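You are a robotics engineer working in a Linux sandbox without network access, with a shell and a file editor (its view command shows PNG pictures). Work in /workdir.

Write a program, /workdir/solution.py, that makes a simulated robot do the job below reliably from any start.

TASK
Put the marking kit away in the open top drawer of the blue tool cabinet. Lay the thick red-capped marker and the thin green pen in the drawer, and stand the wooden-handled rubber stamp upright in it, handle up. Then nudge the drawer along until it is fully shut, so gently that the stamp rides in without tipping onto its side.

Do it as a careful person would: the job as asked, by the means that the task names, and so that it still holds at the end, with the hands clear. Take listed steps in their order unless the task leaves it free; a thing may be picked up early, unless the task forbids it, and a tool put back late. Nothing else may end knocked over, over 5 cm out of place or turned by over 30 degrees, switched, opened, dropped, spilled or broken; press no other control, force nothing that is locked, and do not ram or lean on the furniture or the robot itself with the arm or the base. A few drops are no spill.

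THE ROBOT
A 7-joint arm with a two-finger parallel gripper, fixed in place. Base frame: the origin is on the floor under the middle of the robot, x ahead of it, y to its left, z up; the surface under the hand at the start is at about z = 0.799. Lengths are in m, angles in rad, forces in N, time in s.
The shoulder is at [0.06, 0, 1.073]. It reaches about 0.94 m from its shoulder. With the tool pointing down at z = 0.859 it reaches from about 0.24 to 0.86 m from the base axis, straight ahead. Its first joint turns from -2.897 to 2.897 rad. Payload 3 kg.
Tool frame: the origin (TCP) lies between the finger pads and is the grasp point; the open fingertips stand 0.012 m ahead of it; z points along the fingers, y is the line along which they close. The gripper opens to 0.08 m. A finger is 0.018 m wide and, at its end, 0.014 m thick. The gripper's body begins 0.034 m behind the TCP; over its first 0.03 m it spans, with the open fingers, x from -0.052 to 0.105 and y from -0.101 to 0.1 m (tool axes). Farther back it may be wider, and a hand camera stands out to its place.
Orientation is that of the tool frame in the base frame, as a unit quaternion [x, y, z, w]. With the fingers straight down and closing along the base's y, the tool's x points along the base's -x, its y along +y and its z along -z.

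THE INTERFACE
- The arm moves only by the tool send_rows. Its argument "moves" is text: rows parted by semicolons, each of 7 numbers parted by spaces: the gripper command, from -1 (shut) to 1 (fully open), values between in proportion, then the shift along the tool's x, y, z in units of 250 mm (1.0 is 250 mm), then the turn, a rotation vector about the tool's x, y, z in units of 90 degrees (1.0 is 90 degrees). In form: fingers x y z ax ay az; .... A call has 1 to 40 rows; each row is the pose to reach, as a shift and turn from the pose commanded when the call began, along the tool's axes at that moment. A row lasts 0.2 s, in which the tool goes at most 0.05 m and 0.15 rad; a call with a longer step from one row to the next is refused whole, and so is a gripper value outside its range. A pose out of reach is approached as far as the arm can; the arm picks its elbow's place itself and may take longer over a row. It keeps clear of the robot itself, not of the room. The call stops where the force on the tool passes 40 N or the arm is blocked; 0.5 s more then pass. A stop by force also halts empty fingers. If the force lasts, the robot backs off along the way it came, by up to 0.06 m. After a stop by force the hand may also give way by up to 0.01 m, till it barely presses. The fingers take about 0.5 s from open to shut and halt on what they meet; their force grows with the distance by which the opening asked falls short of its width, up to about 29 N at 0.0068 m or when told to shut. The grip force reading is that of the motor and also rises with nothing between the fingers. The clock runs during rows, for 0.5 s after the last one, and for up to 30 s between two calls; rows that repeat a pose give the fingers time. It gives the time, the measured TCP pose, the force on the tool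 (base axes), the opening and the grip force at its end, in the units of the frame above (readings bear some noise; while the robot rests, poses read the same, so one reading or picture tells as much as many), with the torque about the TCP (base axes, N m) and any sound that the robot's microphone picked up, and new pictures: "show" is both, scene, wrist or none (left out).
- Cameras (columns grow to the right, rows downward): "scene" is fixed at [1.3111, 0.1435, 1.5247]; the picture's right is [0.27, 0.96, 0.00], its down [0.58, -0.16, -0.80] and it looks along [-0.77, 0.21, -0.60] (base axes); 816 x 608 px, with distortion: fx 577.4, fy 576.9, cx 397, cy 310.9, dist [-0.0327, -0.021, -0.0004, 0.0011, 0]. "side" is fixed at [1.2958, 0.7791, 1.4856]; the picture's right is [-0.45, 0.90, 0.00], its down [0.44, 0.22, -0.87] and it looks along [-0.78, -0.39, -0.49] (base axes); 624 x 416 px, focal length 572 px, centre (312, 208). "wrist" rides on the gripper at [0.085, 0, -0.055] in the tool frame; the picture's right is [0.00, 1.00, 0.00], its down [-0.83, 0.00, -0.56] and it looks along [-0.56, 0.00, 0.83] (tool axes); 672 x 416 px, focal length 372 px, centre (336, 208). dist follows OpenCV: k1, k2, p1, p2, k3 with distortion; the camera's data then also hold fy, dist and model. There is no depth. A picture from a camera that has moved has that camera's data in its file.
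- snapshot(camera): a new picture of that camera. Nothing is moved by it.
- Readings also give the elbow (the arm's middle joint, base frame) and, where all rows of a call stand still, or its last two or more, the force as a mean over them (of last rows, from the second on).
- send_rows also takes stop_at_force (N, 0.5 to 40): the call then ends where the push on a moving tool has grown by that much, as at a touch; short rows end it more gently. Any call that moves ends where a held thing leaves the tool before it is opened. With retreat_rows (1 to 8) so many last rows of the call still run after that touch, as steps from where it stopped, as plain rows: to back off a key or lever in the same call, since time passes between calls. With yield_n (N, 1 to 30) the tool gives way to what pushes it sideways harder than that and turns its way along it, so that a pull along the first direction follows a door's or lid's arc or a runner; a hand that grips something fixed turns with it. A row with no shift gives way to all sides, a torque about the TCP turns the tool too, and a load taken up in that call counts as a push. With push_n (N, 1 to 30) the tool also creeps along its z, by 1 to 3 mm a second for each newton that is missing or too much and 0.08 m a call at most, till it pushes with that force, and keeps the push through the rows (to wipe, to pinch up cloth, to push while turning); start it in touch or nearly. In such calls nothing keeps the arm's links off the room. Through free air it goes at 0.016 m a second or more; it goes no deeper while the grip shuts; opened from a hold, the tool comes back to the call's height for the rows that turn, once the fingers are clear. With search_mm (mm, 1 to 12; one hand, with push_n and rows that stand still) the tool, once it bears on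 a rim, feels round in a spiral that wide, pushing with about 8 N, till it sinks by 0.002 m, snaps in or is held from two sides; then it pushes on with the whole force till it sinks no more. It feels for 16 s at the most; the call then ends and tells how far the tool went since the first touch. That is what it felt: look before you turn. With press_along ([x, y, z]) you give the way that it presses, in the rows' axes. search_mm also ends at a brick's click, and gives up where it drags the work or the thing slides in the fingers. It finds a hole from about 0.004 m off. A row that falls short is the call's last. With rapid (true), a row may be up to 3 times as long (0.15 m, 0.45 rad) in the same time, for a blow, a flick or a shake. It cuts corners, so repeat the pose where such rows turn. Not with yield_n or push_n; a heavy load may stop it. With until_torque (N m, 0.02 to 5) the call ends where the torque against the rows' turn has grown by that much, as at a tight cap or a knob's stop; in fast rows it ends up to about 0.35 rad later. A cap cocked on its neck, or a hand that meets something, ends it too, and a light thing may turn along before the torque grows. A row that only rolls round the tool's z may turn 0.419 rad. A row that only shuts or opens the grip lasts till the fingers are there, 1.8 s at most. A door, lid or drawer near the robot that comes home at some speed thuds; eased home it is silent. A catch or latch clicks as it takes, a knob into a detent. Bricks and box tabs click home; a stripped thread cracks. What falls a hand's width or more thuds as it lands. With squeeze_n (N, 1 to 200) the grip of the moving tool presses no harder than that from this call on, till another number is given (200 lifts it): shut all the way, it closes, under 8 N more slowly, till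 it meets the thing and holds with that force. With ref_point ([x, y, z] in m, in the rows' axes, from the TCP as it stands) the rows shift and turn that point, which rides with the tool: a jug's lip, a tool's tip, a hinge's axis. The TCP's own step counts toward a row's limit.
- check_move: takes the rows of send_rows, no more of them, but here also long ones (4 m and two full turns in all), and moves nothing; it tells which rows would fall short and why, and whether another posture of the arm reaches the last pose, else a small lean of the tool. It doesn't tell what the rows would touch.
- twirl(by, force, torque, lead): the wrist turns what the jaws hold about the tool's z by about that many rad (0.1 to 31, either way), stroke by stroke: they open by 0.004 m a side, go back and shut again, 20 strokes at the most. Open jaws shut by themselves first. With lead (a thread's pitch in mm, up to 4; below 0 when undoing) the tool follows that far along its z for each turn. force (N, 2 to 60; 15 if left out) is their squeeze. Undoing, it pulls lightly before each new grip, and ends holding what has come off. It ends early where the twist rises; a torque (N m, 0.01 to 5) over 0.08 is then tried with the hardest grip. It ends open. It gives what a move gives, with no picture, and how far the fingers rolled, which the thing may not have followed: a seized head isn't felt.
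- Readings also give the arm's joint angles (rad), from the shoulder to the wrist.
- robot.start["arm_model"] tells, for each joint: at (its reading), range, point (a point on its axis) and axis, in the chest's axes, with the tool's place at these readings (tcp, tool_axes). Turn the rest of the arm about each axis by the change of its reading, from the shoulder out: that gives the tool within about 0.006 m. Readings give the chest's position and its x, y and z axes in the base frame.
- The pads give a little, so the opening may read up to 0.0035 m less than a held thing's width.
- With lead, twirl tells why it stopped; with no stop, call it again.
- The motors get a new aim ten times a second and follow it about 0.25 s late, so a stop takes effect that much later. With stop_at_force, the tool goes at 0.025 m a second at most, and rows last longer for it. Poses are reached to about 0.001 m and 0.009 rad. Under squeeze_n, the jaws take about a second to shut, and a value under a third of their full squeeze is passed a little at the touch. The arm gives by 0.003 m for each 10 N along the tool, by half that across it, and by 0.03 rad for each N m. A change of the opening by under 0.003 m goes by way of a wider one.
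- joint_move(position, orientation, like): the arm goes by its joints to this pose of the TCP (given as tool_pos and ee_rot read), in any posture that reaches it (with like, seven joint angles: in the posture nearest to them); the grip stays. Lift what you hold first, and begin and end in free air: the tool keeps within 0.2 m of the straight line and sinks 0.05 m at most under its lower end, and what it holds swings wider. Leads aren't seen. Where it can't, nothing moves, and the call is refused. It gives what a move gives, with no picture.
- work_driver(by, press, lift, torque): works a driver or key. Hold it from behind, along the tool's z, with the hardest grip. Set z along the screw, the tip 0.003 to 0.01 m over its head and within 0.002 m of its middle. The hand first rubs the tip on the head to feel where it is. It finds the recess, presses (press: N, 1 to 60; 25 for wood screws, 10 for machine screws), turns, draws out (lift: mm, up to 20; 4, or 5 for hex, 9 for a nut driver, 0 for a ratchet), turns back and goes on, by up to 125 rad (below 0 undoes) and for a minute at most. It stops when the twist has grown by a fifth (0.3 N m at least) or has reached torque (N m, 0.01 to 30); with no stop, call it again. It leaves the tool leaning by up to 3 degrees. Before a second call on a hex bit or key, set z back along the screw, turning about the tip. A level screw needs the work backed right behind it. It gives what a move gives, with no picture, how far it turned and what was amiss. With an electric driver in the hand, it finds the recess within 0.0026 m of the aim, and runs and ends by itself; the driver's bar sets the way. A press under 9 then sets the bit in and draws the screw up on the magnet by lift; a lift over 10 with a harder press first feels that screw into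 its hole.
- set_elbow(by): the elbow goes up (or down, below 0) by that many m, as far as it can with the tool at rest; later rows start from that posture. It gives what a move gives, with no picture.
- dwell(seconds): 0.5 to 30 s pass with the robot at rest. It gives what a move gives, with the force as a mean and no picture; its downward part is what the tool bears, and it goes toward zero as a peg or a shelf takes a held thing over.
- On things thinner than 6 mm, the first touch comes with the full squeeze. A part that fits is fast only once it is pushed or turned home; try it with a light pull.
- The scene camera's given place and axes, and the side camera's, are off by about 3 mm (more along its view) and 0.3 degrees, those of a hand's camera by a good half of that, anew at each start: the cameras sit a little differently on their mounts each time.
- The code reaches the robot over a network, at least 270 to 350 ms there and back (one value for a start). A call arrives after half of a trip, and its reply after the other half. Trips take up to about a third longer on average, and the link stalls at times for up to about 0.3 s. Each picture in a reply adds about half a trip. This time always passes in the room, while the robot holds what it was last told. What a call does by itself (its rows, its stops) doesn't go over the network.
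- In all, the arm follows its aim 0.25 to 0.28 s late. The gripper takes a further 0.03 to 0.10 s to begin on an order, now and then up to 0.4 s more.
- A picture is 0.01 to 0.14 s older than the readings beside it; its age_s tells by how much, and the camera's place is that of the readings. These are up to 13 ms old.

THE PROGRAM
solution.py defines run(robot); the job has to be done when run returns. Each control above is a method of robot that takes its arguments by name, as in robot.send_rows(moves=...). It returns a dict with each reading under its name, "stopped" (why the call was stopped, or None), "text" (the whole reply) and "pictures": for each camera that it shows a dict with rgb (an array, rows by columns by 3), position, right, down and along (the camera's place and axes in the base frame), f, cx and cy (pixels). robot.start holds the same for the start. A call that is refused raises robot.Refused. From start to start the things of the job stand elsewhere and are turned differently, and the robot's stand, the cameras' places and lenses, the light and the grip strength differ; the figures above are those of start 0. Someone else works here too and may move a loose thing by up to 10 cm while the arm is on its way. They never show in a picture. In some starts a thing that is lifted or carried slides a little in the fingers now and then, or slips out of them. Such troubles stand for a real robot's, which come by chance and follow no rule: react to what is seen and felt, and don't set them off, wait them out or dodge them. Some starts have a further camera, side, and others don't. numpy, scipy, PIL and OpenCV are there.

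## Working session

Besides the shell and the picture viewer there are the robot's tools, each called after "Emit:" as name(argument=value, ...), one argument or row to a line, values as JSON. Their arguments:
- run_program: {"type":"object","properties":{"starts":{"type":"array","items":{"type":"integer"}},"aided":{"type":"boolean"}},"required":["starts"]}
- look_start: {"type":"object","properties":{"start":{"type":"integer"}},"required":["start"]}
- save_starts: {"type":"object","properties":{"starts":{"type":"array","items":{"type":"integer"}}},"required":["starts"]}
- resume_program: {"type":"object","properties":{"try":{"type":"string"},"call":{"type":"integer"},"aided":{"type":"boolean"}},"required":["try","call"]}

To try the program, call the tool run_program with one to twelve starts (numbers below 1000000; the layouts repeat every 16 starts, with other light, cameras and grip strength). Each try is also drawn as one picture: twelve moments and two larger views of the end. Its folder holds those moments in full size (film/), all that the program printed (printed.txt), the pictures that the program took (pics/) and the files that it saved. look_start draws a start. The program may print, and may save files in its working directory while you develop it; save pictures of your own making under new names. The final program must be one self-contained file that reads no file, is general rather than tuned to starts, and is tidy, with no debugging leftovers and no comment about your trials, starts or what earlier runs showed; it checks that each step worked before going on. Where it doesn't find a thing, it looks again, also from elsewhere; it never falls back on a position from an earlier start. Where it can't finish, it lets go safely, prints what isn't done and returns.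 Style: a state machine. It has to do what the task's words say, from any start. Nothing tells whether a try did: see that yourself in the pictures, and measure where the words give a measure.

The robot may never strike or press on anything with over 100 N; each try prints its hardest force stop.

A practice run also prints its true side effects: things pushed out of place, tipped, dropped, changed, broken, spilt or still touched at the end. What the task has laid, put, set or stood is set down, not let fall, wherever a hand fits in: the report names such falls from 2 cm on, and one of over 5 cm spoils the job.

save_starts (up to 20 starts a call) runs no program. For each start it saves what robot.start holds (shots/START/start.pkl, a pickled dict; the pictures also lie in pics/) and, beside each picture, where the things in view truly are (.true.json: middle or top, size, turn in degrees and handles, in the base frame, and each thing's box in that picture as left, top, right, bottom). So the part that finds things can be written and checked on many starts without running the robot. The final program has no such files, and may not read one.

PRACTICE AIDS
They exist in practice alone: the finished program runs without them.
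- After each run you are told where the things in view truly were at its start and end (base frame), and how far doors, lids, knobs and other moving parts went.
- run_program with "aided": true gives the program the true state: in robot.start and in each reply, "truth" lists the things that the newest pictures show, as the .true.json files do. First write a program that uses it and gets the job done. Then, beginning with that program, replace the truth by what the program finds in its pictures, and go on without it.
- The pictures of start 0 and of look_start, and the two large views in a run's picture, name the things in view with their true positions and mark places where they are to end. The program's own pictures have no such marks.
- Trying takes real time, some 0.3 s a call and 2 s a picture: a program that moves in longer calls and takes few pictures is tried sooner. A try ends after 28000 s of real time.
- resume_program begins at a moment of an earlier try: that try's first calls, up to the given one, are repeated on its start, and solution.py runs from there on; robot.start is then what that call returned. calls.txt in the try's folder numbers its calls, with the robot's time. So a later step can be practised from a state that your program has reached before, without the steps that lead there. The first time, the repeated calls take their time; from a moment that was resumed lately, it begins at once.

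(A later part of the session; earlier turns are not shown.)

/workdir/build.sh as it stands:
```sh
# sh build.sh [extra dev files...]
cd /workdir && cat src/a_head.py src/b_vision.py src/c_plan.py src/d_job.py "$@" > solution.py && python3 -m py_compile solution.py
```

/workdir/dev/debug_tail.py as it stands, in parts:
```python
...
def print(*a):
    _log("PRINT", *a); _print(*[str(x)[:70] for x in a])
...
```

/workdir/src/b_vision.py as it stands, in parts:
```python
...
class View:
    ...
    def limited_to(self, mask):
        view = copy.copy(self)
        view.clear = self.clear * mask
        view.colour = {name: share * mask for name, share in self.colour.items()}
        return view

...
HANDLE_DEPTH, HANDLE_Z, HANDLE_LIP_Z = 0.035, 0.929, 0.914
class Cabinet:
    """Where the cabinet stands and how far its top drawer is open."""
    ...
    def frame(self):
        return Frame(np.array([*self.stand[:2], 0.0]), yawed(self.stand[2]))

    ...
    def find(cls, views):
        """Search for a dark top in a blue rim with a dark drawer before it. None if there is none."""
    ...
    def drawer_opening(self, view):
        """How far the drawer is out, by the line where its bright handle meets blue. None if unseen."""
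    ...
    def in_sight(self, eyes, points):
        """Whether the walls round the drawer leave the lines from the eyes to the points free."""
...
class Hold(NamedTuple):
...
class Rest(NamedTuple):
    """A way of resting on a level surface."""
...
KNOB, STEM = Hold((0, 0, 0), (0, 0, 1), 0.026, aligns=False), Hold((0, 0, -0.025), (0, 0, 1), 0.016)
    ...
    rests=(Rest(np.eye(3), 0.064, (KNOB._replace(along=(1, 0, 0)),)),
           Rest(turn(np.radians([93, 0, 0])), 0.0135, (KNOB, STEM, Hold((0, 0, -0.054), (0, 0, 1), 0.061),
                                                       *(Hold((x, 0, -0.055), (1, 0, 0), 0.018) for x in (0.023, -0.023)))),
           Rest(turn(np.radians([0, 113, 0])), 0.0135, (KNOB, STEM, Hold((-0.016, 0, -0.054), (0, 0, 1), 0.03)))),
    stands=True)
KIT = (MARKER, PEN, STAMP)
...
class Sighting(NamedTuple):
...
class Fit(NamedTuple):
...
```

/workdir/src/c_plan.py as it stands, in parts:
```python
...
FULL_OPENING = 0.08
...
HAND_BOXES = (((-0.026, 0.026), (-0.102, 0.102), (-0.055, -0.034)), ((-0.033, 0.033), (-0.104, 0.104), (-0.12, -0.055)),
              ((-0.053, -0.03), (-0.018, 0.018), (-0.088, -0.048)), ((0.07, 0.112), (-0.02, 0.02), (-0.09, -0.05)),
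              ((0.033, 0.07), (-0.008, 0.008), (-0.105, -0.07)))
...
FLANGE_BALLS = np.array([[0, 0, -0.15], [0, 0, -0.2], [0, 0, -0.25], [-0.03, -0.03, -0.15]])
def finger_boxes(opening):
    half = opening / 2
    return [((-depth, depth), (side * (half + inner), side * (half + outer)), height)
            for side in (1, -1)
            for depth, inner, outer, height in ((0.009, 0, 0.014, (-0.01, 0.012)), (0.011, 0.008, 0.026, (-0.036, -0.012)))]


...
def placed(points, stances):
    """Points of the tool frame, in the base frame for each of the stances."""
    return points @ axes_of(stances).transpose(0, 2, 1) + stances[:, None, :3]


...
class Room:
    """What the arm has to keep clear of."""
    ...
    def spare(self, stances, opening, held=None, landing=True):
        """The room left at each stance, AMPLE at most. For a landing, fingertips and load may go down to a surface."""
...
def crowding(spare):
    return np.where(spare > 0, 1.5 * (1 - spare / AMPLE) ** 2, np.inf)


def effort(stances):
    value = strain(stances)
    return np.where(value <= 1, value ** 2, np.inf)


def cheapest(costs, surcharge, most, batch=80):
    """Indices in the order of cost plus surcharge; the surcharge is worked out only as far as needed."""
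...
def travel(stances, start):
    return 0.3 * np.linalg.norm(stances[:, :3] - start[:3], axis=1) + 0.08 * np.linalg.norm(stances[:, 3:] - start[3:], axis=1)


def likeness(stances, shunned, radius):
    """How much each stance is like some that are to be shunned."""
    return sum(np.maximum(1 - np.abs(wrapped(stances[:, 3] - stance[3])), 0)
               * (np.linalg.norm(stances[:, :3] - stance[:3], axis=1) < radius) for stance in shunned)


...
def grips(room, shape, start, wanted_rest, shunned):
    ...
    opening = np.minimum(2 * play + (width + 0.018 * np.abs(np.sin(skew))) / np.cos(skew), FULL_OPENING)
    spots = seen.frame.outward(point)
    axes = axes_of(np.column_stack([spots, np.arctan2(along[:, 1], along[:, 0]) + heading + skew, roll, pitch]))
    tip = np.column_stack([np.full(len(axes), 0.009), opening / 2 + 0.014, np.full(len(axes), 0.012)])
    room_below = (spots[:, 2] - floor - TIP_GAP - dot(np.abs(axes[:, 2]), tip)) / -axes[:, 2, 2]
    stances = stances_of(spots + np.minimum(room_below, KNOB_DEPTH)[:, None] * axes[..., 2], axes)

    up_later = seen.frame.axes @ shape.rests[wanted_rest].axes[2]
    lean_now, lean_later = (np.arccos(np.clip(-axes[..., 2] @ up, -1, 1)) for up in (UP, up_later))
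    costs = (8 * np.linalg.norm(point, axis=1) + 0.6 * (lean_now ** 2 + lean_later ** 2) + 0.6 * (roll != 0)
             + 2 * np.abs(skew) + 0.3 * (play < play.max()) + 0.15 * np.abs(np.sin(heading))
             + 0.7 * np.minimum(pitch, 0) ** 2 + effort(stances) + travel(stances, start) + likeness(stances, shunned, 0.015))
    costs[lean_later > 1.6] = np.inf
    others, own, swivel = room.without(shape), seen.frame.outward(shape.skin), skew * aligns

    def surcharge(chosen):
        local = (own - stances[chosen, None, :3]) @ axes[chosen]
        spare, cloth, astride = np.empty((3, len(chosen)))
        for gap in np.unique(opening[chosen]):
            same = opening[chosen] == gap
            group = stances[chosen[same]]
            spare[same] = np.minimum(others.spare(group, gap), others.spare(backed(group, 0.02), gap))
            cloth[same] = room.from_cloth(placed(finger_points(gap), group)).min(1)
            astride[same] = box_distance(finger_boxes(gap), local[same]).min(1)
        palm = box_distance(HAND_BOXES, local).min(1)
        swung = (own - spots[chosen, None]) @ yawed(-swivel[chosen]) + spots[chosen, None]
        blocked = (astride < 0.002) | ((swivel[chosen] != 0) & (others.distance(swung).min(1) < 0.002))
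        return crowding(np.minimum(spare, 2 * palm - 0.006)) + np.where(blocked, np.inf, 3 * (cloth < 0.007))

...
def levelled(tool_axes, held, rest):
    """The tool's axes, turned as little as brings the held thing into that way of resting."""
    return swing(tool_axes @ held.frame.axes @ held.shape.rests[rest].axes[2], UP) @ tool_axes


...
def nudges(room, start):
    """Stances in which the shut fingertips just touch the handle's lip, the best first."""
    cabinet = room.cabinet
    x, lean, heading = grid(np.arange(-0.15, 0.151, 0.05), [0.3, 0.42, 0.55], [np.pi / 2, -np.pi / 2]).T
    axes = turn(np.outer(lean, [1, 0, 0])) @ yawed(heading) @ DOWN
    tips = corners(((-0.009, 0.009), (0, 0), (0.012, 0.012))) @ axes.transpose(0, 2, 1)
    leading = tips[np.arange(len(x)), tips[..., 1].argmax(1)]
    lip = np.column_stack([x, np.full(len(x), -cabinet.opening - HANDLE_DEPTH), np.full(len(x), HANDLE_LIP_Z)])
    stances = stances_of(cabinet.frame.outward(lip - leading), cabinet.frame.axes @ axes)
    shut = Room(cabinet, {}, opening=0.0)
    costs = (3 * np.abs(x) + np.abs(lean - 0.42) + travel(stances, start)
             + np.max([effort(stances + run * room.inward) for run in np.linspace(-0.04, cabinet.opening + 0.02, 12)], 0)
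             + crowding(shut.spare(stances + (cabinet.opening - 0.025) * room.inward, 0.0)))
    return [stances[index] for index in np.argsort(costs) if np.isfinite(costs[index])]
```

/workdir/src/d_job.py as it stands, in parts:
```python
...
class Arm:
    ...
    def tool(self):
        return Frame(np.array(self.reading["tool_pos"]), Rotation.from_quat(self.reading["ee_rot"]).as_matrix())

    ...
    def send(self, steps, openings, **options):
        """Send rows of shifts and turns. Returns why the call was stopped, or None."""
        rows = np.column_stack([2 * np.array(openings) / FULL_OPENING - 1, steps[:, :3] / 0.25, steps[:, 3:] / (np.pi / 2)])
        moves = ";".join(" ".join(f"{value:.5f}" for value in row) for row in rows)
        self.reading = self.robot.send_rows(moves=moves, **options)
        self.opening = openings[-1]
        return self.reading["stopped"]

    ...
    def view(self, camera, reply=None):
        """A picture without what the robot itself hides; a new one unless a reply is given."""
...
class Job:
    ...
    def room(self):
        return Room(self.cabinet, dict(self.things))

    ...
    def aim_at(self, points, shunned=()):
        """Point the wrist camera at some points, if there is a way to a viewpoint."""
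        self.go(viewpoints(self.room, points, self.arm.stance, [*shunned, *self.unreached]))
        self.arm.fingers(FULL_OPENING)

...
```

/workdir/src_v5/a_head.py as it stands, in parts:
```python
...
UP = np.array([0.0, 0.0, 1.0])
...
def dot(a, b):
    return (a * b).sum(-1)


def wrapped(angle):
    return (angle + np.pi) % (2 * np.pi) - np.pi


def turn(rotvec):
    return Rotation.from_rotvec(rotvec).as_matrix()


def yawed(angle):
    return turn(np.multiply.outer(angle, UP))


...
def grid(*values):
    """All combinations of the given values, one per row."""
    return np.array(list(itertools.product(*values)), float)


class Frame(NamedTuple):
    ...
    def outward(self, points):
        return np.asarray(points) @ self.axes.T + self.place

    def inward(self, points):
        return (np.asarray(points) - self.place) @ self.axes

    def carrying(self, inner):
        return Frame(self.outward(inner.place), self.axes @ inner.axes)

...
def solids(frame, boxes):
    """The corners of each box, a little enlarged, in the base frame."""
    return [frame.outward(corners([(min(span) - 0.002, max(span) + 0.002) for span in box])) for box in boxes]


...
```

```bash
cd /workdir && cat src/d_job.py
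```

```text
# --------------------------------------------------------------------------- moving the arm

class Setback(Exception):
    """A step did not work; the job goes on from what is then seen."""


class Arm:
    """The robot, moved by stances."""

    ROW_TIME, MOST_ROWS, CEILING = 0.2, 40, 1.2

    def __init__(self, robot):
        self.robot, self.reading = robot, robot.start
        self.opening = FULL_OPENING

    @property
    def tool(self):
        return Frame(np.array(self.reading["tool_pos"]), Rotation.from_quat(self.reading["ee_rot"]).as_matrix())

    @property
    def last_joint(self):
        return self.reading["joint angles"][6]

    @property
    def stance(self):
        return stances_of(*self.tool, last_joint=self.last_joint)

    @property
    def width(self):
        return self.reading["grip_width"]

    def send(self, steps, openings, **options):
        """Send rows of shifts and turns. Returns why the call was stopped, or None."""
        rows = np.column_stack([2 * np.array(openings) / FULL_OPENING - 1, steps[:, :3] / 0.25, steps[:, 3:] / (np.pi / 2)])
        moves = ";".join(" ".join(f"{value:.5f}" for value in row) for row in rows)
        self.reading = self.robot.send_rows(moves=moves, **options)
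        self.opening = openings[-1]
        return self.reading["stopped"]

    def follow(self, stances, **options):
        tool = self.tool
        turns = Rotation.from_matrix(tool.axes.T @ axes_of(stances)).as_rotvec()
        return self.send(np.column_stack([tool.inward(stances[:, :3]), turns]), [self.opening] * len(stances), **options)

    def glide(self, goal, speed=0.2):
        """Go to a stance through free air, easing in and out; speed is the highest on the way."""
        start = self.stance
        shift = np.linalg.norm((goal - start)[:3])
        rotation = np.abs((goal - start)[3]) + np.linalg.norm((goal - start)[4:])
        if shift < 0.0015 and rotation < 0.012:
            return
        count = int(np.ceil(1.5 * max(shift, rotation * 0.32) / (speed * self.ROW_TIME))) + 1
        if count > self.MOST_ROWS or rotation > 2.6:
            self.glide(between(start, goal, [0.5])[0], speed)
            self.glide(goal, speed)
            return
        shares = np.arange(1, count + 1) / count
        stopped = self.follow(between(start, goal, shares ** 2 * (3 - 2 * shares)))
        if stopped:
            raise Setback(f"the move was {stopped}")

    def feel(self, goal, speed, force):
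        """Go slowly toward a stance till the push grows by that force. Returns why it stopped early, or None."""
        start = self.stance
        count = int(np.clip(np.ceil(np.linalg.norm((goal - start)[:3]) / (speed * self.ROW_TIME)), 2, self.MOST_ROWS))
        return self.follow(between(start, goal, np.arange(1, count + 1) / count), stop_at_force=force)

    def fingers(self, opening, step=0.02):
        """Open or shut the fingers where the tool is, by that much in each row."""
        if abs(opening - self.opening) > 0.001:
            count = max(1, int(abs(opening - self.width) / step))
            openings = [*np.linspace(self.width, opening, count + 1)[1:].clip(0, FULL_OPENING), opening]
            self.send(np.zeros((len(openings), 6)), openings)

    def rise(self, height, speed):
        self.glide(lifted(self.stance, np.clip(self.CEILING - self.stance[2], 0, height)), speed)

    def withdraw(self):
        """Draw the fingers back from what is between them, lift the hand and open it."""
        if self.stance[2] < self.CEILING:
            self.glide(within_reach(backed(self.stance, 0.045)), 0.06)
            self.rise(0.06, 0.1)
        self.fingers(FULL_OPENING)

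    def keep_elbow_up(self):
        sag = posture(*self.tool).elbow[2] - self.reading["elbow"][2]
        if sag > 0.02:
            self.reading = self.robot.set_elbow(by=float(sag))

    def view(self, camera, reply=None):
        """A picture without what the robot itself hides; a new one unless a reply is given."""
        picture = (reply or self.robot.snapshot(camera=camera))["pictures"][camera]
        hiding = solids(self.tool, finger_boxes(self.width))
        if camera != "wrist":
            middles, radii = limbs(self.stance[None])
            ball = unit(skin(((-1, 1),) * 3, 1))
            hiding += solids(self.tool, HAND_BOXES) + [middle + radius * ball for middle, radius in zip(middles[0], radii)]
        return View(picture).without(hiding)


# --------------------------------------------------------------------------- the job

class State(enum.Enum):
    LOCATE = enum.auto()      # find the cabinet and its open drawer
    SURVEY = enum.auto()      # look over the top from close by
    CHOOSE = enum.auto()      # decide what to move next, and by which grip
    SEARCH = enum.auto()      # look for a thing whose place isn't known well
    APPROACH = enum.auto()    # hover before the thing and look again
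    GRIP = enum.auto()
    CARRY = enum.auto()
    SET_DOWN = enum.auto()
    INSPECT = enum.auto()     # see that all three are in the drawer as asked
    NUDGE = enum.auto()
    CONFIRM = enum.auto()     # see that the drawer is shut
    RECOVER = enum.auto()
    GIVE_UP = enum.auto()
    END = enum.auto()


class Move(NamedTuple):
    shape: Shape
    seen: Sighting
    grip: Grip
    destination: Destination


class Job:
    """Each state has a method of its name, which returns the next state."""

    MOST_STEPS, MOST_SETBACKS, MOST_GRIPS, MOST_LOOKS, MOST_NUDGES = 250, 24, 10, 7, 4
    RUN_UP = 0.03           # how far before the handle the nudge begins
    SAFE_TILT = 0.22        # from which the stamp rights itself when let go
    SHUT_WITHIN = 0.007     # a gap that can't be told from none
    SEARCH_AREAS = (("top", (-HALF_WIDTH, 0.0)), ("drawer", (-DRAWER_HALF_WIDTH, DRAWER_HALF_WIDTH)),
                    ("top", (0.0, HALF_WIDTH)))

    def __init__(self, robot):
        self.arm = Arm(robot)
        self.fixed_cameras = [name for name in robot.start["pictures"] if name != "wrist"]
        self.views = []             # of the whole room, while the cabinet isn't found
        self.cabinet = None
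        self.things = {}            # the newest sighting of each thing that is not in the hand
        self.from_afar = {}         # the newest sighting of each thing by each fixed camera
        self.order = list(KIT)      # a thing for which room is being made comes first
        self.laid = set()           # what the hand has set down in the drawer
        self.abandoned = set()
        self.looks = {shape: [] for shape in KIT}       # stances from which a thing was looked for in vain
        self.unreached = []         # goals on the way to which the empty hand was stopped
        self.failed_grips = []
        self.tries = collections.Counter()
        self.sought = self.move = self.held = None
        self.closing = self.felt_home = self.shut = False

    def run(self):
        state = State.LOCATE
        while state is not State.END:
            if not (self.may_try("steps", self.MOST_STEPS) and self.tries["setbacks"] <= self.MOST_SETBACKS):
                state = State.GIVE_UP
            try:
                state = getattr(self, "do_" + state.name.lower())()
            except (Setback, self.arm.robot.Refused) as setback:
                print(f"{state.name.lower()}: {setback}")
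                self.tries["setbacks"] += 1
                state = State.END if state is State.GIVE_UP else State.RECOVER
        undone = [f"the {shape.name} is not put away" for shape in KIT if not self.is_stowed(shape)]
        undone += [] if self.shut else ["the drawer is not shut"]
        print("Not done: " + "; ".join(undone) + "." if undone else "The kit is put away and the drawer is shut.")

    def may_try(self, what, most):
        self.tries[what] += 1
        return self.tries[what] <= most

    # ----- what is known

    @property
    def room(self):
        return Room(self.cabinet, dict(self.things))

    def is_sighted(self, shape):
        return shape in self.things and self.things[shape].distance < NEAR

    def rests_in_drawer(self, shape):
        return shape in self.things and self.things[shape].surface == "drawer" and self.things[shape].rest == 0

    def is_stowed(self, shape):
        return shape in self.laid and self.rests_in_drawer(shape)

    def unsighted(self):
        return [shape for shape in KIT if shape not in self.abandoned and not self.is_sighted(shape)]

    def doubt(self, shape):
        """Take what is known of a thing as a mere hint, so that it is looked at anew."""
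        if shape in self.things:
            self.things[shape] = self.things[shape]._replace(distance=NEAR)

    def look(self, cameras=()):
        """Bring all places up to date. Returns the wrist camera's view and the things that it shows."""
        view = self.arm.view("wrist")
        self.cabinet.add_marks(view)
        self.cabinet.settle()
        self.cabinet.add_cloth(view)
        sighted, shown = {shape: self.things[shape] for shape in KIT if self.is_sighted(shape)}, set()
        for shape, seen, views in find_things(view, self.cabinet, sighted):
            if seen and (seen.distance < NEAR or shape not in sighted):
                self.things[shape] = seen
                shown.add(shape)
            elif shape in self.things and is_gone(views, shape, self.things[shape]):
                del self.things[shape]
        for camera in cameras:
            self.look_from_afar(camera, self.arm.view(camera), set(KIT) - shown)
        return view, shown

    def look_from_afar(self, camera, view, unshown):
        """Let a fixed camera give hints on things that have moved where the wrist camera doesn't see them."""
        for shape, seen, views in find_things(view, self.cabinet, {}):
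            if seen is None or match(views[seen.surface], shape, seen.frame).visible < 0.85:
                continue
            known, before = self.things.get(shape), self.from_afar.get((camera, shape))
            self.from_afar[camera, shape] = seen
            changed = before is None or apart(shape, seen, before) > 0.012
            if shape in unshown and changed and (known is None or apart(shape, seen, known) > 0.028):
                self.things[shape] = seen._replace(distance=max(seen.distance, NEAR))

    # ----- steps that several states use

    def go(self, goals):
        """Take the empty hand to the first of the goals to which there is a way. Returns whether there was one."""
        routes = (self.room.route(self.arm.stance, goal, self.arm.width) for goal in goals)
        route = next(filter(None, routes), None)
        if route is None:
            return False
        self.unreached.append(route[-1])
        for stance in route:
            self.arm.glide(stance)
        self.unreached.pop()
        self.arm.keep_elbow_up()
        return True

    def aim_at(self, points, shunned=()):
        """Point the wrist camera at some points, if there is a way to a viewpoint."""
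        self.go(viewpoints(self.room, points, self.arm.stance, [*shunned, *self.unreached]))
        self.arm.fingers(FULL_OPENING)

    def stretch_of(self, surface, across):
        """Points all over a stretch of the top or of the drawer."""
        _, (front, back), (height, _) = self.cabinet.surfaces()[surface]
        along = np.linspace(front, back, 7) if surface == "top" else np.linspace(front + 0.03, back - 0.04, 7)
        return self.cabinet.frame.outward(grid(np.linspace(*across, 7), along, [height]))

    def destinations(self, room, shape):
        """Where a thing may be taken next, the most direct way first."""
        yield in_drawer(room, shape)
        rest = room.things[shape].rest
        if rest > 0:
            yield on_top(room, shape)
            if next(grips(room, shape, self.arm.stance, rest, ()), None):
                yield for_standing_up(room, shape, self.arm.stance)

    def plan(self, room, shape, destinations=None):
        shunned = self.failed_grips + [backed(stance, -HOVER) for stance in self.unreached]
        if self.tries[shape] < self.MOST_GRIPS:
            for destination in destinations or self.destinations(room, shape):
                grip = plan_grip(room, shape, self.arm.stance, destination, shunned)
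                if grip:
                    return Move(shape, room.things[shape], grip, destination)
        return None

    def moves(self, shape):
        """Plans for a thing, and then for what is in its way; None for each that can't be made."""
        room = self.room
        yield self.plan(room, shape)
        if self.rests_in_drawer(shape):
            return
        others = [other for other in room.things if other is not shape]
        for blockers in (*([other] for other in others), others):
            if self.plan(room.without(*blockers), shape):
                for other in blockers:
                    yield self.plan(room, other, [on_top(room, other)])
                    if not self.is_stowed(other):
                        yield self.plan(room, other)

    def check_places(self, cameras=()):
        """Make sure that the things near the hand are still where they were."""
        before = dict(self.things)
        self.look(cameras)
        for shape, known in before.items():
            now = self.things.get(shape)
            near = any(np.linalg.norm(seen.frame.place - self.arm.tool.place) < 0.25 for seen in (known, now) if seen)
            if near and (now is None or now.rest != known.rest or apart(shape, now, known) > 0.012):
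                raise Setback(f"the {shape.name} is not where it was")

    def is_holding(self):
        return self.held is not None and self.arm.opening == 0 and self.arm.width > 0.4 * self.held.width

    def check_hold(self):
        if not self.is_holding():
            raise Setback(f"the {self.held.shape.name} is no longer in the fingers")

    def set_down(self, surface, rest):
        """Lower the held thing till it is felt to touch, and let it go."""
        arm, held, floor = self.arm, self.held, self.cabinet.surfaces()[surface][2][0]
        height = landing_height(arm.tool.axes, held, floor, rest)
        for force in (3, 6):
            arm.feel(lifted(arm.stance, height - 0.01 - arm.stance[2]), 0.004, force)
            self.check_hold()
            if arm.stance[2] < height + 0.006:
                break
        place = np.append(arm.tool.outward(held.frame.place)[:2], floor + held.shape.rests[rest].height)
        self.things[held.shape] = Sighting(Frame(place, levelled(arm.tool.axes, held, rest) @ held.frame.axes), surface, rest, 0.3)
        if (surface, rest) == ("drawer", 0):
            self.laid.add(held.shape)
        arm.fingers(held.release_opening, 0.004)
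        self.held = None
        arm.withdraw()

    # ----- the states

    def do_locate(self):
        arm = self.arm
        views = {camera: arm.view(camera, None if self.views else arm.robot.start) for camera in (*self.fixed_cameras, "wrist")}
        self.views += views.values()
        cabinet = Cabinet.find(self.views)
        openings = [opening for opening in map(cabinet.drawer_opening, self.views) if opening is not None] if cabinet else []
        if not openings:
            if not self.may_try("turns", 3):
                print("no cabinet with an open drawer is to be seen")
                return State.GIVE_UP
            joint = LAST_JOINT_MIDDLE + 1.6 * (2 - self.tries["turns"])
            arm.glide(lifted(arm.stance, 0.03) + [0, 0, 0, arm.last_joint - joint, 0, 0])
            return State.LOCATE
        self.cabinet, cabinet.opening = cabinet, float(np.median(openings))
        for camera in self.fixed_cameras:
            self.look_from_afar(camera, views[camera], KIT)
        return State.SURVEY

    def do_survey(self):
        across = [self.cabinet.frame.inward(seen.frame.place)[0] for seen in self.things.values() if seen.surface == "top"]
        middle = np.clip(np.mean(across or [0.0]), 0.17 - HALF_WIDTH, HALF_WIDTH - 0.17)
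        self.aim_at(self.stretch_of("top", (middle - 0.17, middle + 0.17)))
        self.look()
        return State.CHOOSE

    def do_choose(self):
        if self.unsighted():
            self.sought = self.unsighted()[0]
            return State.SEARCH
        todo = [shape for shape in self.order if not self.is_stowed(shape) and shape not in self.abandoned]
        if not todo:
            return State.GIVE_UP if self.abandoned else State.INSPECT
        move = next(filter(None, self.moves(todo[0])), None)
        if move:
            if move.shape is not todo[0]:
                self.order.sort(key=lambda shape: shape is not todo[0])
            self.move = move
            return State.APPROACH
        if self.may_try(("second look", todo[0]), 2):
            self.doubt(todo[0])
        elif self.rests_in_drawer(todo[0]):
            print(f"the {todo[0].name} is left in the drawer as it fell")
            self.laid.add(todo[0])
        else:
            print(f"there is no way to grip the {todo[0].name}")
            self.abandoned.add(todo[0])
        return State.CHOOSE

    def do_search(self):
        shape, looks = self.sought, self.looks[self.sought]
        hint = self.things.get(shape)
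        if hint:
            points = hint.frame.outward(shape.anchor) + grid([-0.08, 0, 0.08], [-0.08, 0, 0.08], [0])
        else:
            points = self.stretch_of(*self.SEARCH_AREAS[len(looks) % len(self.SEARCH_AREAS)])
        self.aim_at(points, looks)
        self.things.pop(shape, None)
        self.look(self.fixed_cameras)
        looks.append(self.arm.stance)
        if self.is_sighted(shape):
            looks.clear()
        elif len(looks) >= self.MOST_LOOKS:
            print(f"the {shape.name} is nowhere to be seen")
            self.abandoned.add(shape)
        return State.CHOOSE

    def do_approach(self):
        shape = self.move.shape
        if not self.go([within_reach(backed(self.move.grip.stance, HOVER))]):
            raise Setback(f"there is no way to the {shape.name}")
        self.arm.fingers(FULL_OPENING)
        self.look(self.fixed_cameras[:1])
        before, state = self.move, self.do_choose()
        same = state is State.APPROACH and self.move.shape is shape and apart(shape, self.move.seen, before.seen) < 0.02
        return State.GRIP if same else state

    def do_grip(self):
        arm, shape, grip = self.arm, self.move.shape, self.move.grip
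        if not self.go([within_reach(backed(grip.stance, HOVER))]):
            raise Setback(f"there is no way to the {shape.name}")
        arm.fingers(grip.opening)
        arm.glide(within_reach(backed(grip.stance, 0.045)), 0.08)
        self.check_places(self.fixed_cameras[:1])
        self.tries[shape] += 1
        close = backed(grip.stance, 0.008)
        if arm.feel(close, 0.02, 5) and np.linalg.norm((arm.stance - close)[:3]) > 0.004:
            self.failed_grips.append(grip.stance)
            raise Setback("the hand met something on the way down")
        self.check_places()
        arm.feel(lifted(grip.stance, -0.003) if grip.on_surface else grip.stance, 0.004, 3)
        miss = frame_of(grip.stance).inward(arm.tool.place)
        arm.fingers(0.0, 0.005)
        if not 0.6 * grip.held.width < arm.width < grip.held.width + 0.008:
            self.failed_grips.append(grip.stance)
            raise Setback(f"the fingers did not close on the {shape.name}")
        self.held = grip.held._replace(frame=Frame(grip.held.frame.place - miss * [1, 0, 1], grip.held.frame.axes))
        self.laid.discard(shape)
        del self.things[shape]
        arm.rise(0.025, 0.06)
        return State.CARRY

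    def do_carry(self):
        self.check_hold()
        room, shape = self.room, self.held.shape
        for destination in (self.move.destination, on_top(room, shape)):
            route = carry_route(room, self.held, self.arm.stance, destination)
            if route:
                self.move = self.move._replace(destination=destination)
                for stance in route:
                    self.arm.glide(stance, 0.15)
                    self.check_hold()
                return State.SET_DOWN
        raise Setback(f"there is no way to carry the {shape.name}")

    def do_set_down(self):
        arm, (shape, frame, _), (surface, rest, *_) = self.arm, self.held, self.move.destination
        if shape.stands and rest == 0:
            seen = fit_held(arm.view("wrist"), shape, arm.tool, frame)
            if seen and seen.axes[:, 2] @ frame.axes[:, 2] < np.cos(self.SAFE_TILT) and self.may_try("levelling", 8):
                self.held = self.held._replace(frame=seen)
                return State.CARRY
        self.set_down(surface, rest)
        if shape not in self.look()[1]:
            self.doubt(shape)
        return State.CHOOSE

    def do_inspect(self):
        across = [self.cabinet.frame.inward(seen.frame.place)[0] for seen in self.things.values()]
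        self.aim_at(self.stretch_of("drawer", (min(across) - 0.05, max(across) + 0.05)))
        view, shown = self.look()
        self.cabinet.opening = self.cabinet.drawer_opening(view) or self.cabinet.opening
        if shown != set(KIT) and self.may_try("inspections", 1):
            for shape in set(KIT) - shown:
                self.doubt(shape)
        self.closing = not self.unsighted() and all(map(self.is_stowed, KIT))
        return State.NUDGE if self.closing else State.CHOOSE

    def do_nudge(self):
        """Touch the handle softly, walk the drawer in at an even pace, and creep up to its stop."""
        arm, cabinet, inward = self.arm, self.cabinet, self.room.inward
        if not self.may_try("nudges", self.MOST_NUDGES):
            return State.GIVE_UP
        arm.fingers(0.0)
        if not self.go(stance - self.RUN_UP * inward for stance in nudges(self.room, arm.stance)):
            raise Setback("there is no way to the drawer's handle")
        home = arm.stance + (self.RUN_UP + cabinet.opening) * inward
        for gap, speed in ((cabinet.opening - 0.015, 0.008), (0.025, 0.025), (-0.015, 0.006)):
            goal = home - gap * inward
            if (goal - arm.stance) @ inward > 0.002 and arm.feel(goal, speed, 6 + 4 * self.tries["nudges"]):
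                break
        cabinet.opening = max((home - arm.stance) @ inward, 0.0)
        self.felt_home = cabinet.opening < self.SHUT_WITHIN
        arm.glide(arm.stance - 0.04 * inward, 0.06)
        arm.rise(0.12, 0.15)
        return State.CONFIRM

    def do_confirm(self):
        cabinet = self.cabinet
        self.aim_at(cabinet.frame.outward(grid([-0.12, 0, 0.12], np.array([-0.08, 0.02]) - cabinet.opening, [HANDLE_Z])))
        view = self.arm.view("wrist")
        cabinet.add_marks(view)
        cabinet.settle()
        opening = cabinet.drawer_opening(view)
        self.shut = self.felt_home and (opening is None or opening < self.SHUT_WITHIN)
        if self.shut:
            return State.END
        cabinet.opening = max(cabinet.opening, opening or 0.0)
        return State.NUDGE

    def do_recover(self):
        arm = self.arm
        if self.cabinet is None:
            return State.LOCATE
        if self.is_holding():
            arm.rise(0.03, 0.06)
            return State.CARRY
        self.held = None
        arm.fingers(max(arm.opening, 0.04), 0.01)
        arm.withdraw()
        if self.closing:
            return State.CONFIRM
        self.look(self.fixed_cameras)
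        return State.CHOOSE

    def do_give_up(self):
        if self.is_holding():
            surface = "top" if self.cabinet.frame.inward(self.arm.tool.place)[1] > 0 else "drawer"
            self.set_down(surface, self.move.seen.rest)
        else:
            self.arm.withdraw()
        return State.END


def run(robot):
    Job(robot).run()
```

```bash
cd /workdir && cp -r src src_v6 && awk 'length > 120 {print FILENAME":"FNR": "length": "$0}' src/*.py; cat dev/debug_tail.py; python3 - <<'E'
import ast,re,collections
src=''.join(open(f'/workdir/src/{n}.py').read() for n in ('a_head','b_vision','c_plan','d_job'))
t=ast.parse(src)
names=set()
for n in ast.walk(t):
    if isinstance(n,(ast.FunctionDef,ast.ClassDef)): names.add(n.name)
    if isinstance(n,ast.Name) and isinstance(n.ctx,ast.Store): names.add(n.id)
    if isinstance(n,ast.Attribute) and isinstance(n.ctx,ast.Store): names.add(n.attr)
    if isinstance(n,ast.alias): names.add(n.asname or n.name)
    if isinstance(n,ast.arg): names.add(n.arg)
for nm in sorted(names):
    c=len(re.findall(r'\b'+re.escape(nm)+r'\b',src))
    if c<2: print('once:',nm)
E
```

```text
src/a_head.py:95: 121:         x, y, z = (np.abs(values - float(a + b) / 2) - abs(float(b - a)) / 2 for values, (a, b) in zip(coordinates, box))
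src/b_vision.py:231: 124:         return {"top": view, "drawer": view.limited_to(cv2.resize(free, tuple(view.size), interpolation=cv2.INTER_NEAREST))}
src/b_vision.py:304: 124:                                                        *(Hold((x, 0, -0.055), (1, 0, 0), 0.018) for x in (0.023, -0.023)))),
src/b_vision.py:387: 126:     count, labels, stats, middles = cv2.connectedComponentsWithStats(cv2.morphologyEx(mask, cv2.MORPH_CLOSE, np.ones((7, 7))))
src/b_vision.py:405: 123:                 yield Fit(found.score * (0.95 if fallen else 1.0), found.quality, Sighting(frame, surface, rest, distance))
src/c_plan.py:24: 124:             for depth, inner, outer, height in ((0.009, 0, 0.014, (-0.01, 0.012)), (0.011, 0.008, 0.026, (-0.036, -0.012)))]
src/c_plan.py:72: 126:     twist, bend = (np.arccos(np.clip(cosine, -1, 1)) for cosine in (dot(wrist_axis, np.cross(ahead, above)), dot(forearm, z)))
src/c_plan.py:136: 121:     return np.concatenate([placed(FLANGE_BALLS, stances), wrist, forearm], 1), np.repeat([0.052, 0.062, 0.08], [4, 3, 4])
src/c_plan.py:280: 127:     return 0.3 * np.linalg.norm(stances[:, :3] - start[:3], axis=1) + 0.08 * np.linalg.norm(stances[:, 3:] - start[3:], axis=1)
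src/c_plan.py:346: 121:         return grid([0], [0, np.pi], [0], np.radians(np.arange(-60, 61, 5)), [0, -0.25, 0.25, -0.5, 0.5], [0.014, 0.007])
src/c_plan.py:371: 126:              + 0.7 * np.minimum(pitch, 0) ** 2 + effort(stances) + travel(stances, start) + likeness(stances, shunned, 0.015))
src/c_plan.py:390: 125:         gripped = Frame(spots[index], yawed(swivel[index])).carrying(Frame(seen.frame.place - spots[index], seen.frame.axes))
src/c_plan.py:470: 129:     shown = (np.abs(u) < 0.87) & (v > -0.53) & (v < np.where(np.abs(u) < 0.33, 0.53, 0.25)) & room.cabinet.in_sight(eyes, points)
src/c_plan.py:474: 124:     for index in cheapest(costs, lambda chosen: 3 * crowding(room.spare(stances[chosen], FULL_OPENING, landing=False)), 12):
src/c_plan.py:489: 121:              + np.max([effort(stances + run * room.inward) for run in np.linspace(-0.04, cabinet.opening + 0.02, 12)], 0)
src/d_job.py:34: 124:         rows = np.column_stack([2 * np.array(openings) / FULL_OPENING - 1, steps[:, :3] / 0.25, steps[:, 3:] / (np.pi / 2)])
src/d_job.py:43: 121:         return self.send(np.column_stack([tool.inward(stances[:, :3]), turns]), [self.opening] * len(stances), **options)
src/d_job.py:97: 123:             hiding += solids(self.tool, HAND_BOXES) + [middle + radius * ball for middle, radius in zip(middles[0], radii)]
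src/d_job.py:309: 131:         self.things[held.shape] = Sighting(Frame(place, levelled(arm.tool.axes, held, rest) @ held.frame.axes), surface, rest, 0.3)
src/d_job.py:320: 128:         views = {camera: arm.view(camera, None if self.views else arm.robot.start) for camera in (*self.fixed_cameras, "wrist")}
src/d_job.py:323: 125:         openings = [opening for opening in map(cabinet.drawer_opening, self.views) if opening is not None] if cabinet else []
src/d_job.py:337: 123:         across = [self.cabinet.frame.inward(seen.frame.place)[0] for seen in self.things.values() if seen.surface == "top"]
src/d_job.py:476: 121:         self.aim_at(cabinet.frame.outward(grid([-0.12, 0, 0.12], np.array([-0.08, 0.02]) - cabinet.opening, [HANDLE_Z])))


# ---- DEV ONLY
import time as _time
_dbg = open("debug.txt", "w")
def _log(*a):
    _dbg.write(" ".join(str(x) for x in a) + "\n"); _dbg.flush()
_print = print
def print(*a):
    _log("PRINT", *a); _print(*[str(x)[:70] for x in a])
_N = {'marker': 'marker pen', 'pen': 'pen', 'stamp': 'rubber stamp'}
_truth = {}
_calls = [0]
def _wrap_robot(robot):
    class R:
        start = robot.start; Refused = robot.Refused
        def __getattr__(self, name):
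            f = getattr(robot, name)
            def g(**k):
                r = f(**k); _calls[0] += 1
                if name == 'snapshot':
                    _truth.clear()
                for t in r.get('truth') or []:
                    _truth[t['name']] = t
                if name != 'snapshot':
                    o = {a: b for a, b in k.items() if a != 'moves'}
                    heard = [l for l in r['text'].split('\n') if l.startswith('heard')]
                    _log("   send", f"#{_calls[0]}", r["t"], k.get('moves', '').count(';') + 1 if name == 'send_rows' else name, r["tool_pos"], r["ft_force"], r["grip_width"], r["gripper_force"], r["joint angles"], o, r["stopped"], *heard)
                return r
            return g
    return R()
def _patch_state(name):
    f = getattr(Job, name)
    def g(self):
        t = _time.process_time()
        _log(name[3:].upper(), f"#{_calls[0]}", self.sought.name if name == 'do_search' else (self.move.shape.name + '>' + self.move.destination.surface + str(self.move.destination.rest) if self.move and name in ('do_approach', 'do_grip', 'do_carry', 'do_set_down') else ''))
        if name == 'do_grip':
            _log("   grip", np.round(self.move.grip.stance, 3), round(self.move.grip.opening, 3), np.round(self.move.grip.held.frame.place, 3))
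        try:
            return f(self)
        finally:
            if _time.process_time() - t > 4: _log("   cpu", name, round(_time.process_time() - t, 1))
    setattr(Job, name, g)
for _n in [n for n in dir(Job) if n.startswith('do_')]:
    _patch_state(_n)
_look = Job.look
def _look2(self, cameras=()):
    view, shown = _look(self, cameras)
    for shape in KIT:
        seen = self.things.get(shape)
        if seen is None:
            _log("   sees", shape.name, "NONE"); continue
        t = _truth.get(_N[shape.name]); err = ''
        if t:
            c = seen.frame.outward([0, 0, -0.025] if shape.stands else [0, 0, 0])
            err = f"err {np.linalg.norm((c - t['centre'])[:2]) * 1000:.0f}mm tilt {t.get('tilt')}"
        _log("   sees", shape.name, shape in shown, seen.surface, seen.rest, np.round(seen.frame.place, 4), round(np.degrees(np.arctan2(seen.frame.axes[1, 0], seen.frame.axes[0, 0]))), round(seen.distance, 2), np.round(match(view, shape, seen.frame)[1:], 2), err)
    _log("   cabinet", np.round(self.cabinet.stand, 4), self.cabinet.drawer_opening(view), len(self.cabinet.cloth))
    return view, shown
Job.look = _look2
_fit_held = fit_held
def fit_held(view, shape, tool, expected):
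    r = _fit_held(view, shape, tool, expected)
    _log("   held fit", None if r is None else (np.round(r.place - expected.place, 4), np.round(Rotation.from_matrix(r.axes @ expected.axes.T).as_rotvec(), 2), np.round(match(view, shape, tool.carrying(r))[1:], 2)), np.round(match(view, shape, tool.carrying(expected))[1:], 2))
    return r
_opening = Cabinet.drawer_opening
_confirm = Job.do_confirm
def _confirm2(self):
    felt = self.cabinet.opening
    def op(c, v):
        r = _opening(c, v); _log("   confirm felt", round(felt, 4), "seen", r); return r
    Cabinet.drawer_opening = op
    try: return _confirm(self)
    finally: Cabinet.drawer_opening = _opening
Job.do_confirm = _confirm2
def run(robot):
    Job(_wrap_robot(robot)).run()
once: do_approach
once: do_carry
once: do_confirm
once: do_give_up
once: do_grip
once: do_inspect
once: do_locate
once: do_nudge
once: do_recover
once: do_search
once: do_set_down
once: do_survey
```

```bash
cd /workdir && python3 - <<'E'
def sub(f, a, b):
    p=f'/workdir/src/{f}.py'; s=open(p).read()
    assert s.count(a)==1,(f,a,s.count(a))
    open(p,'w').write(s.replace(a,b))
sub('a_head','''        x, y, z = (np.abs(values - float(a + b) / 2) - abs(float(b - a)) / 2 for values, (a, b) in zip(coordinates, box))
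''','''        x, y, z = (np.abs(values - float(a + b) / 2) - abs(float(b - a)) / 2
                   for values, (a, b) in zip(coordinates, box))
''')
sub('b_vision','''        return {"top": view, "drawer": view.limited_to(cv2.resize(free, tuple(view.size), interpolation=cv2.INTER_NEAREST))}
''','''        mask = cv2.resize(free, tuple(view.size), interpolation=cv2.INTER_NEAREST)
        return {"top": view, "drawer": view.limited_to(mask)}
''')
sub('b_vision','''           Rest(turn(np.radians([93, 0, 0])), 0.0135, (KNOB, STEM, Hold((0, 0, -0.054), (0, 0, 1), 0.061),
                                                       *(Hold((x, 0, -0.055), (1, 0, 0), 0.018) for x in (0.023, -0.023)))),
''','''           Rest(turn(np.radians([93, 0, 0])), 0.0135,
                (KNOB, STEM, Hold((0, 0, -0.054), (0, 0, 1), 0.061),
                 *(Hold((x, 0, -0.055), (1, 0, 0), 0.018) for x in (0.023, -0.023)))),
''')
sub('b_vision','''    count, labels, stats, middles = cv2.connectedComponentsWithStats(cv2.morphologyEx(mask, cv2.MORPH_CLOSE, np.ones((7, 7))))
''','''    mask = cv2.morphologyEx(mask, cv2.MORPH_CLOSE, np.ones((7, 7)))
    count, labels, stats, middles = cv2.connectedComponentsWithStats(mask)
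''')
sub('b_vision','''                yield Fit(found.score * (0.95 if fallen else 1.0), found.quality, Sighting(frame, surface, rest, distance))
''','''                seen = Sighting(frame, surface, rest, distance)
                yield Fit(found.score * (0.95 if fallen else 1.0), found.quality, seen)
''')
sub('c_plan','''    half = opening / 2
    return [((-depth, depth), (side * (half + inner), side * (half + outer)), height)
            for side in (1, -1)
            for depth, inner, outer, height in ((0.009, 0, 0.014, (-0.01, 0.012)), (0.011, 0.008, 0.026, (-0.036, -0.012)))]
''','''    half = opening / 2
    tip, root = (0.009, 0, 0.014, (-0.01, 0.012)), (0.011, 0.008, 0.026, (-0.036, -0.012))
    return [((-depth, depth), (side * (half + inner), side * (half + outer)), height)
            for side in (1, -1) for depth, inner, outer, height in (tip, root)]
''')
sub('c_plan','''    twist, bend = (np.arccos(np.clip(cosine, -1, 1)) for cosine in (dot(wrist_axis, np.cross(ahead, above)), dot(forearm, z)))
''','''    twist, bend = angle_between(wrist_axis, np.cross(ahead, above)), angle_between(forearm, z)
''')
sub('c_plan','''    lean_now, lean_later = (np.arccos(np.clip(-axes[..., 2] @ up, -1, 1)) for up in (UP, up_later))
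''','''    lean_now, lean_later = (angle_between(-axes[..., 2], up) for up in (UP, up_later))
''')
sub('a_head','''def wrapped(angle):''','''def angle_between(a, b):
    return np.arccos(np.clip(dot(a, b), -1, 1))


def wrapped(angle):''')
sub('c_plan','''    return np.concatenate([placed(FLANGE_BALLS, stances), wrist, forearm], 1), np.repeat([0.052, 0.062, 0.08], [4, 3, 4])
''','''    middles = np.concatenate([placed(FLANGE_BALLS, stances), wrist, forearm], 1)
    return middles, np.repeat([0.052, 0.062, 0.08], [4, 3, 4])
''')
sub('c_plan','''    return 0.3 * np.linalg.norm(stances[:, :3] - start[:3], axis=1) + 0.08 * np.linalg.norm(stances[:, 3:] - start[3:], axis=1)
''','''    change = stances - start
    return 0.3 * np.linalg.norm(change[:, :3], axis=1) + 0.08 * np.linalg.norm(change[:, 3:], axis=1)
''')
sub('c_plan','''        return grid([0], [0, np.pi], [0], np.radians(np.arange(-60, 61, 5)), [0, -0.25, 0.25, -0.5, 0.5], [0.014, 0.007])
''','''        return grid([0], [0, np.pi], [0], np.radians(np.arange(-60, 61, 5)),
                    [0, -0.25, 0.25, -0.5, 0.5], [0.014, 0.007])
''')
sub('c_plan','''             + 0.7 * np.minimum(pitch, 0) ** 2 + effort(stances) + travel(stances, start) + likeness(stances, shunned, 0.015))
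''','''             + 0.7 * np.minimum(pitch, 0) ** 2 + effort(stances) + travel(stances, start)
             + likeness(stances, shunned, 0.015))
''')
sub('c_plan','''        gripped = Frame(spots[index], yawed(swivel[index])).carrying(Frame(seen.frame.place - spots[index], seen.frame.axes))
''','''        from_spot = Frame(seen.frame.place - spots[index], seen.frame.axes)
        gripped = Frame(spots[index], yawed(swivel[index])).carrying(from_spot)
''')
sub('c_plan','''    shown = (np.abs(u) < 0.87) & (v > -0.53) & (v < np.where(np.abs(u) < 0.33, 0.53, 0.25)) & room.cabinet.in_sight(eyes, points)
''','''    framed = (np.abs(u) < 0.87) & (v > -0.53) & (v < np.where(np.abs(u) < 0.33, 0.53, 0.25))
    shown = framed & room.cabinet.in_sight(eyes, points)
''')
sub('c_plan','''    for index in cheapest(costs, lambda chosen: 3 * crowding(room.spare(stances[chosen], FULL_OPENING, landing=False)), 12):
''','''
    def surcharge(chosen):
        return 3 * crowding(room.spare(stances[chosen], FULL_OPENING, landing=False))

    for index in cheapest(costs, surcharge, 12):
''')
sub('c_plan','''    shut = Room(cabinet, {}, opening=0.0)
    costs = (3 * np.abs(x) + np.abs(lean - 0.42) + travel(stances, start)
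             + np.max([effort(stances + run * room.inward) for run in np.linspace(-0.04, cabinet.opening + 0.02, 12)], 0)
''','''    shut, runs = Room(cabinet, {}, opening=0.0), np.linspace(-0.04, cabinet.opening + 0.02, 12)
    costs = (3 * np.abs(x) + np.abs(lean - 0.42) + travel(stances, start)
             + np.max([effort(stances + run * room.inward) for run in runs], 0)
''')
sub('d_job','''        rows = np.column_stack([2 * np.array(openings) / FULL_OPENING - 1, steps[:, :3] / 0.25, steps[:, 3:] / (np.pi / 2)])
''','''        fingers = 2 * np.array(openings) / FULL_OPENING - 1
        rows = np.column_stack([fingers, steps[:, :3] / self.SHIFT_UNIT, steps[:, 3:] / self.TURN_UNIT])
''')
sub('d_job','''    ROW_TIME, MOST_ROWS, CEILING = 0.2, 40, 1.2
''','''    SHIFT_UNIT, TURN_UNIT, ROW_TIME, MOST_ROWS = 0.25, np.pi / 2, 0.2, 40
    CEILING = 1.2       # the hand need not be lifted any higher
''')
sub('d_job','''        return self.send(np.column_stack([tool.inward(stances[:, :3]), turns]), [self.opening] * len(stances), **options)
''','''        steps = np.column_stack([tool.inward(stances[:, :3]), turns])
        return self.send(steps, [self.opening] * len(steps), **options)
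''')
sub('d_job','''            hiding += solids(self.tool, HAND_BOXES) + [middle + radius * ball for middle, radius in zip(middles[0], radii)]
''','''            hiding += solids(self.tool, HAND_BOXES)
            hiding += [middle + radius * ball for middle, radius in zip(middles[0], radii)]
''')
sub('d_job','''        self.things[held.shape] = Sighting(Frame(place, levelled(arm.tool.axes, held, rest) @ held.frame.axes), surface, rest, 0.3)
''','''        axes = levelled(arm.tool.axes, held, rest) @ held.frame.axes
        self.things[held.shape] = Sighting(Frame(place, axes), surface, rest, 0.3)
''')
sub('d_job','''        arm = self.arm
        views = {camera: arm.view(camera, None if self.views else arm.robot.start) for camera in (*self.fixed_cameras, "wrist")}
        self.views += views.values()
        cabinet = Cabinet.find(self.views)
        openings = [opening for opening in map(cabinet.drawer_opening, self.views) if opening is not None] if cabinet else []
''','''        arm = self.arm
        reply = None if self.views else arm.robot.start
        views = {camera: arm.view(camera, reply) for camera in (*self.fixed_cameras, "wrist")}
        self.views += views.values()
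        cabinet = Cabinet.find(self.views)
        openings = [cabinet.drawer_opening(view) for view in self.views] if cabinet else []
        openings = [opening for opening in openings if opening is not None]
''')
sub('d_job','''        across = [self.cabinet.frame.inward(seen.frame.place)[0] for seen in self.things.values() if seen.surface == "top"]
        middle''','''        places = [seen.frame.place for seen in self.things.values() if seen.surface == "top"]
        across = [self.cabinet.frame.inward(place)[0] for place in places]
        middle''')
sub('d_job','''        self.aim_at(cabinet.frame.outward(grid([-0.12, 0, 0.12], np.array([-0.08, 0.02]) - cabinet.opening, [HANDLE_Z])))
''','''        handle = grid([-0.12, 0, 0.12], np.array([-0.08, 0.02]) - cabinet.opening, [HANDLE_Z])
        self.aim_at(cabinet.frame.outward(handle))
''')
E
awk 'length > 120 {print FILENAME":"FNR": "length}' src/*.py
cat > dev/tail_noside.py <<'E'


# ---- DEV ONLY: hide the side camera
_run0 = run
def run(robot):
    robot.start["pictures"].pop("side", None)
    _run0(robot)
E
sh build.sh dev/debug_tail.py dev/tail_noside.py && echo built && OMP_NUM_THREADS=1 timeout 400 python3 dev/mc.py plain 1 4
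```

```text
built
plain 4 of 4
```

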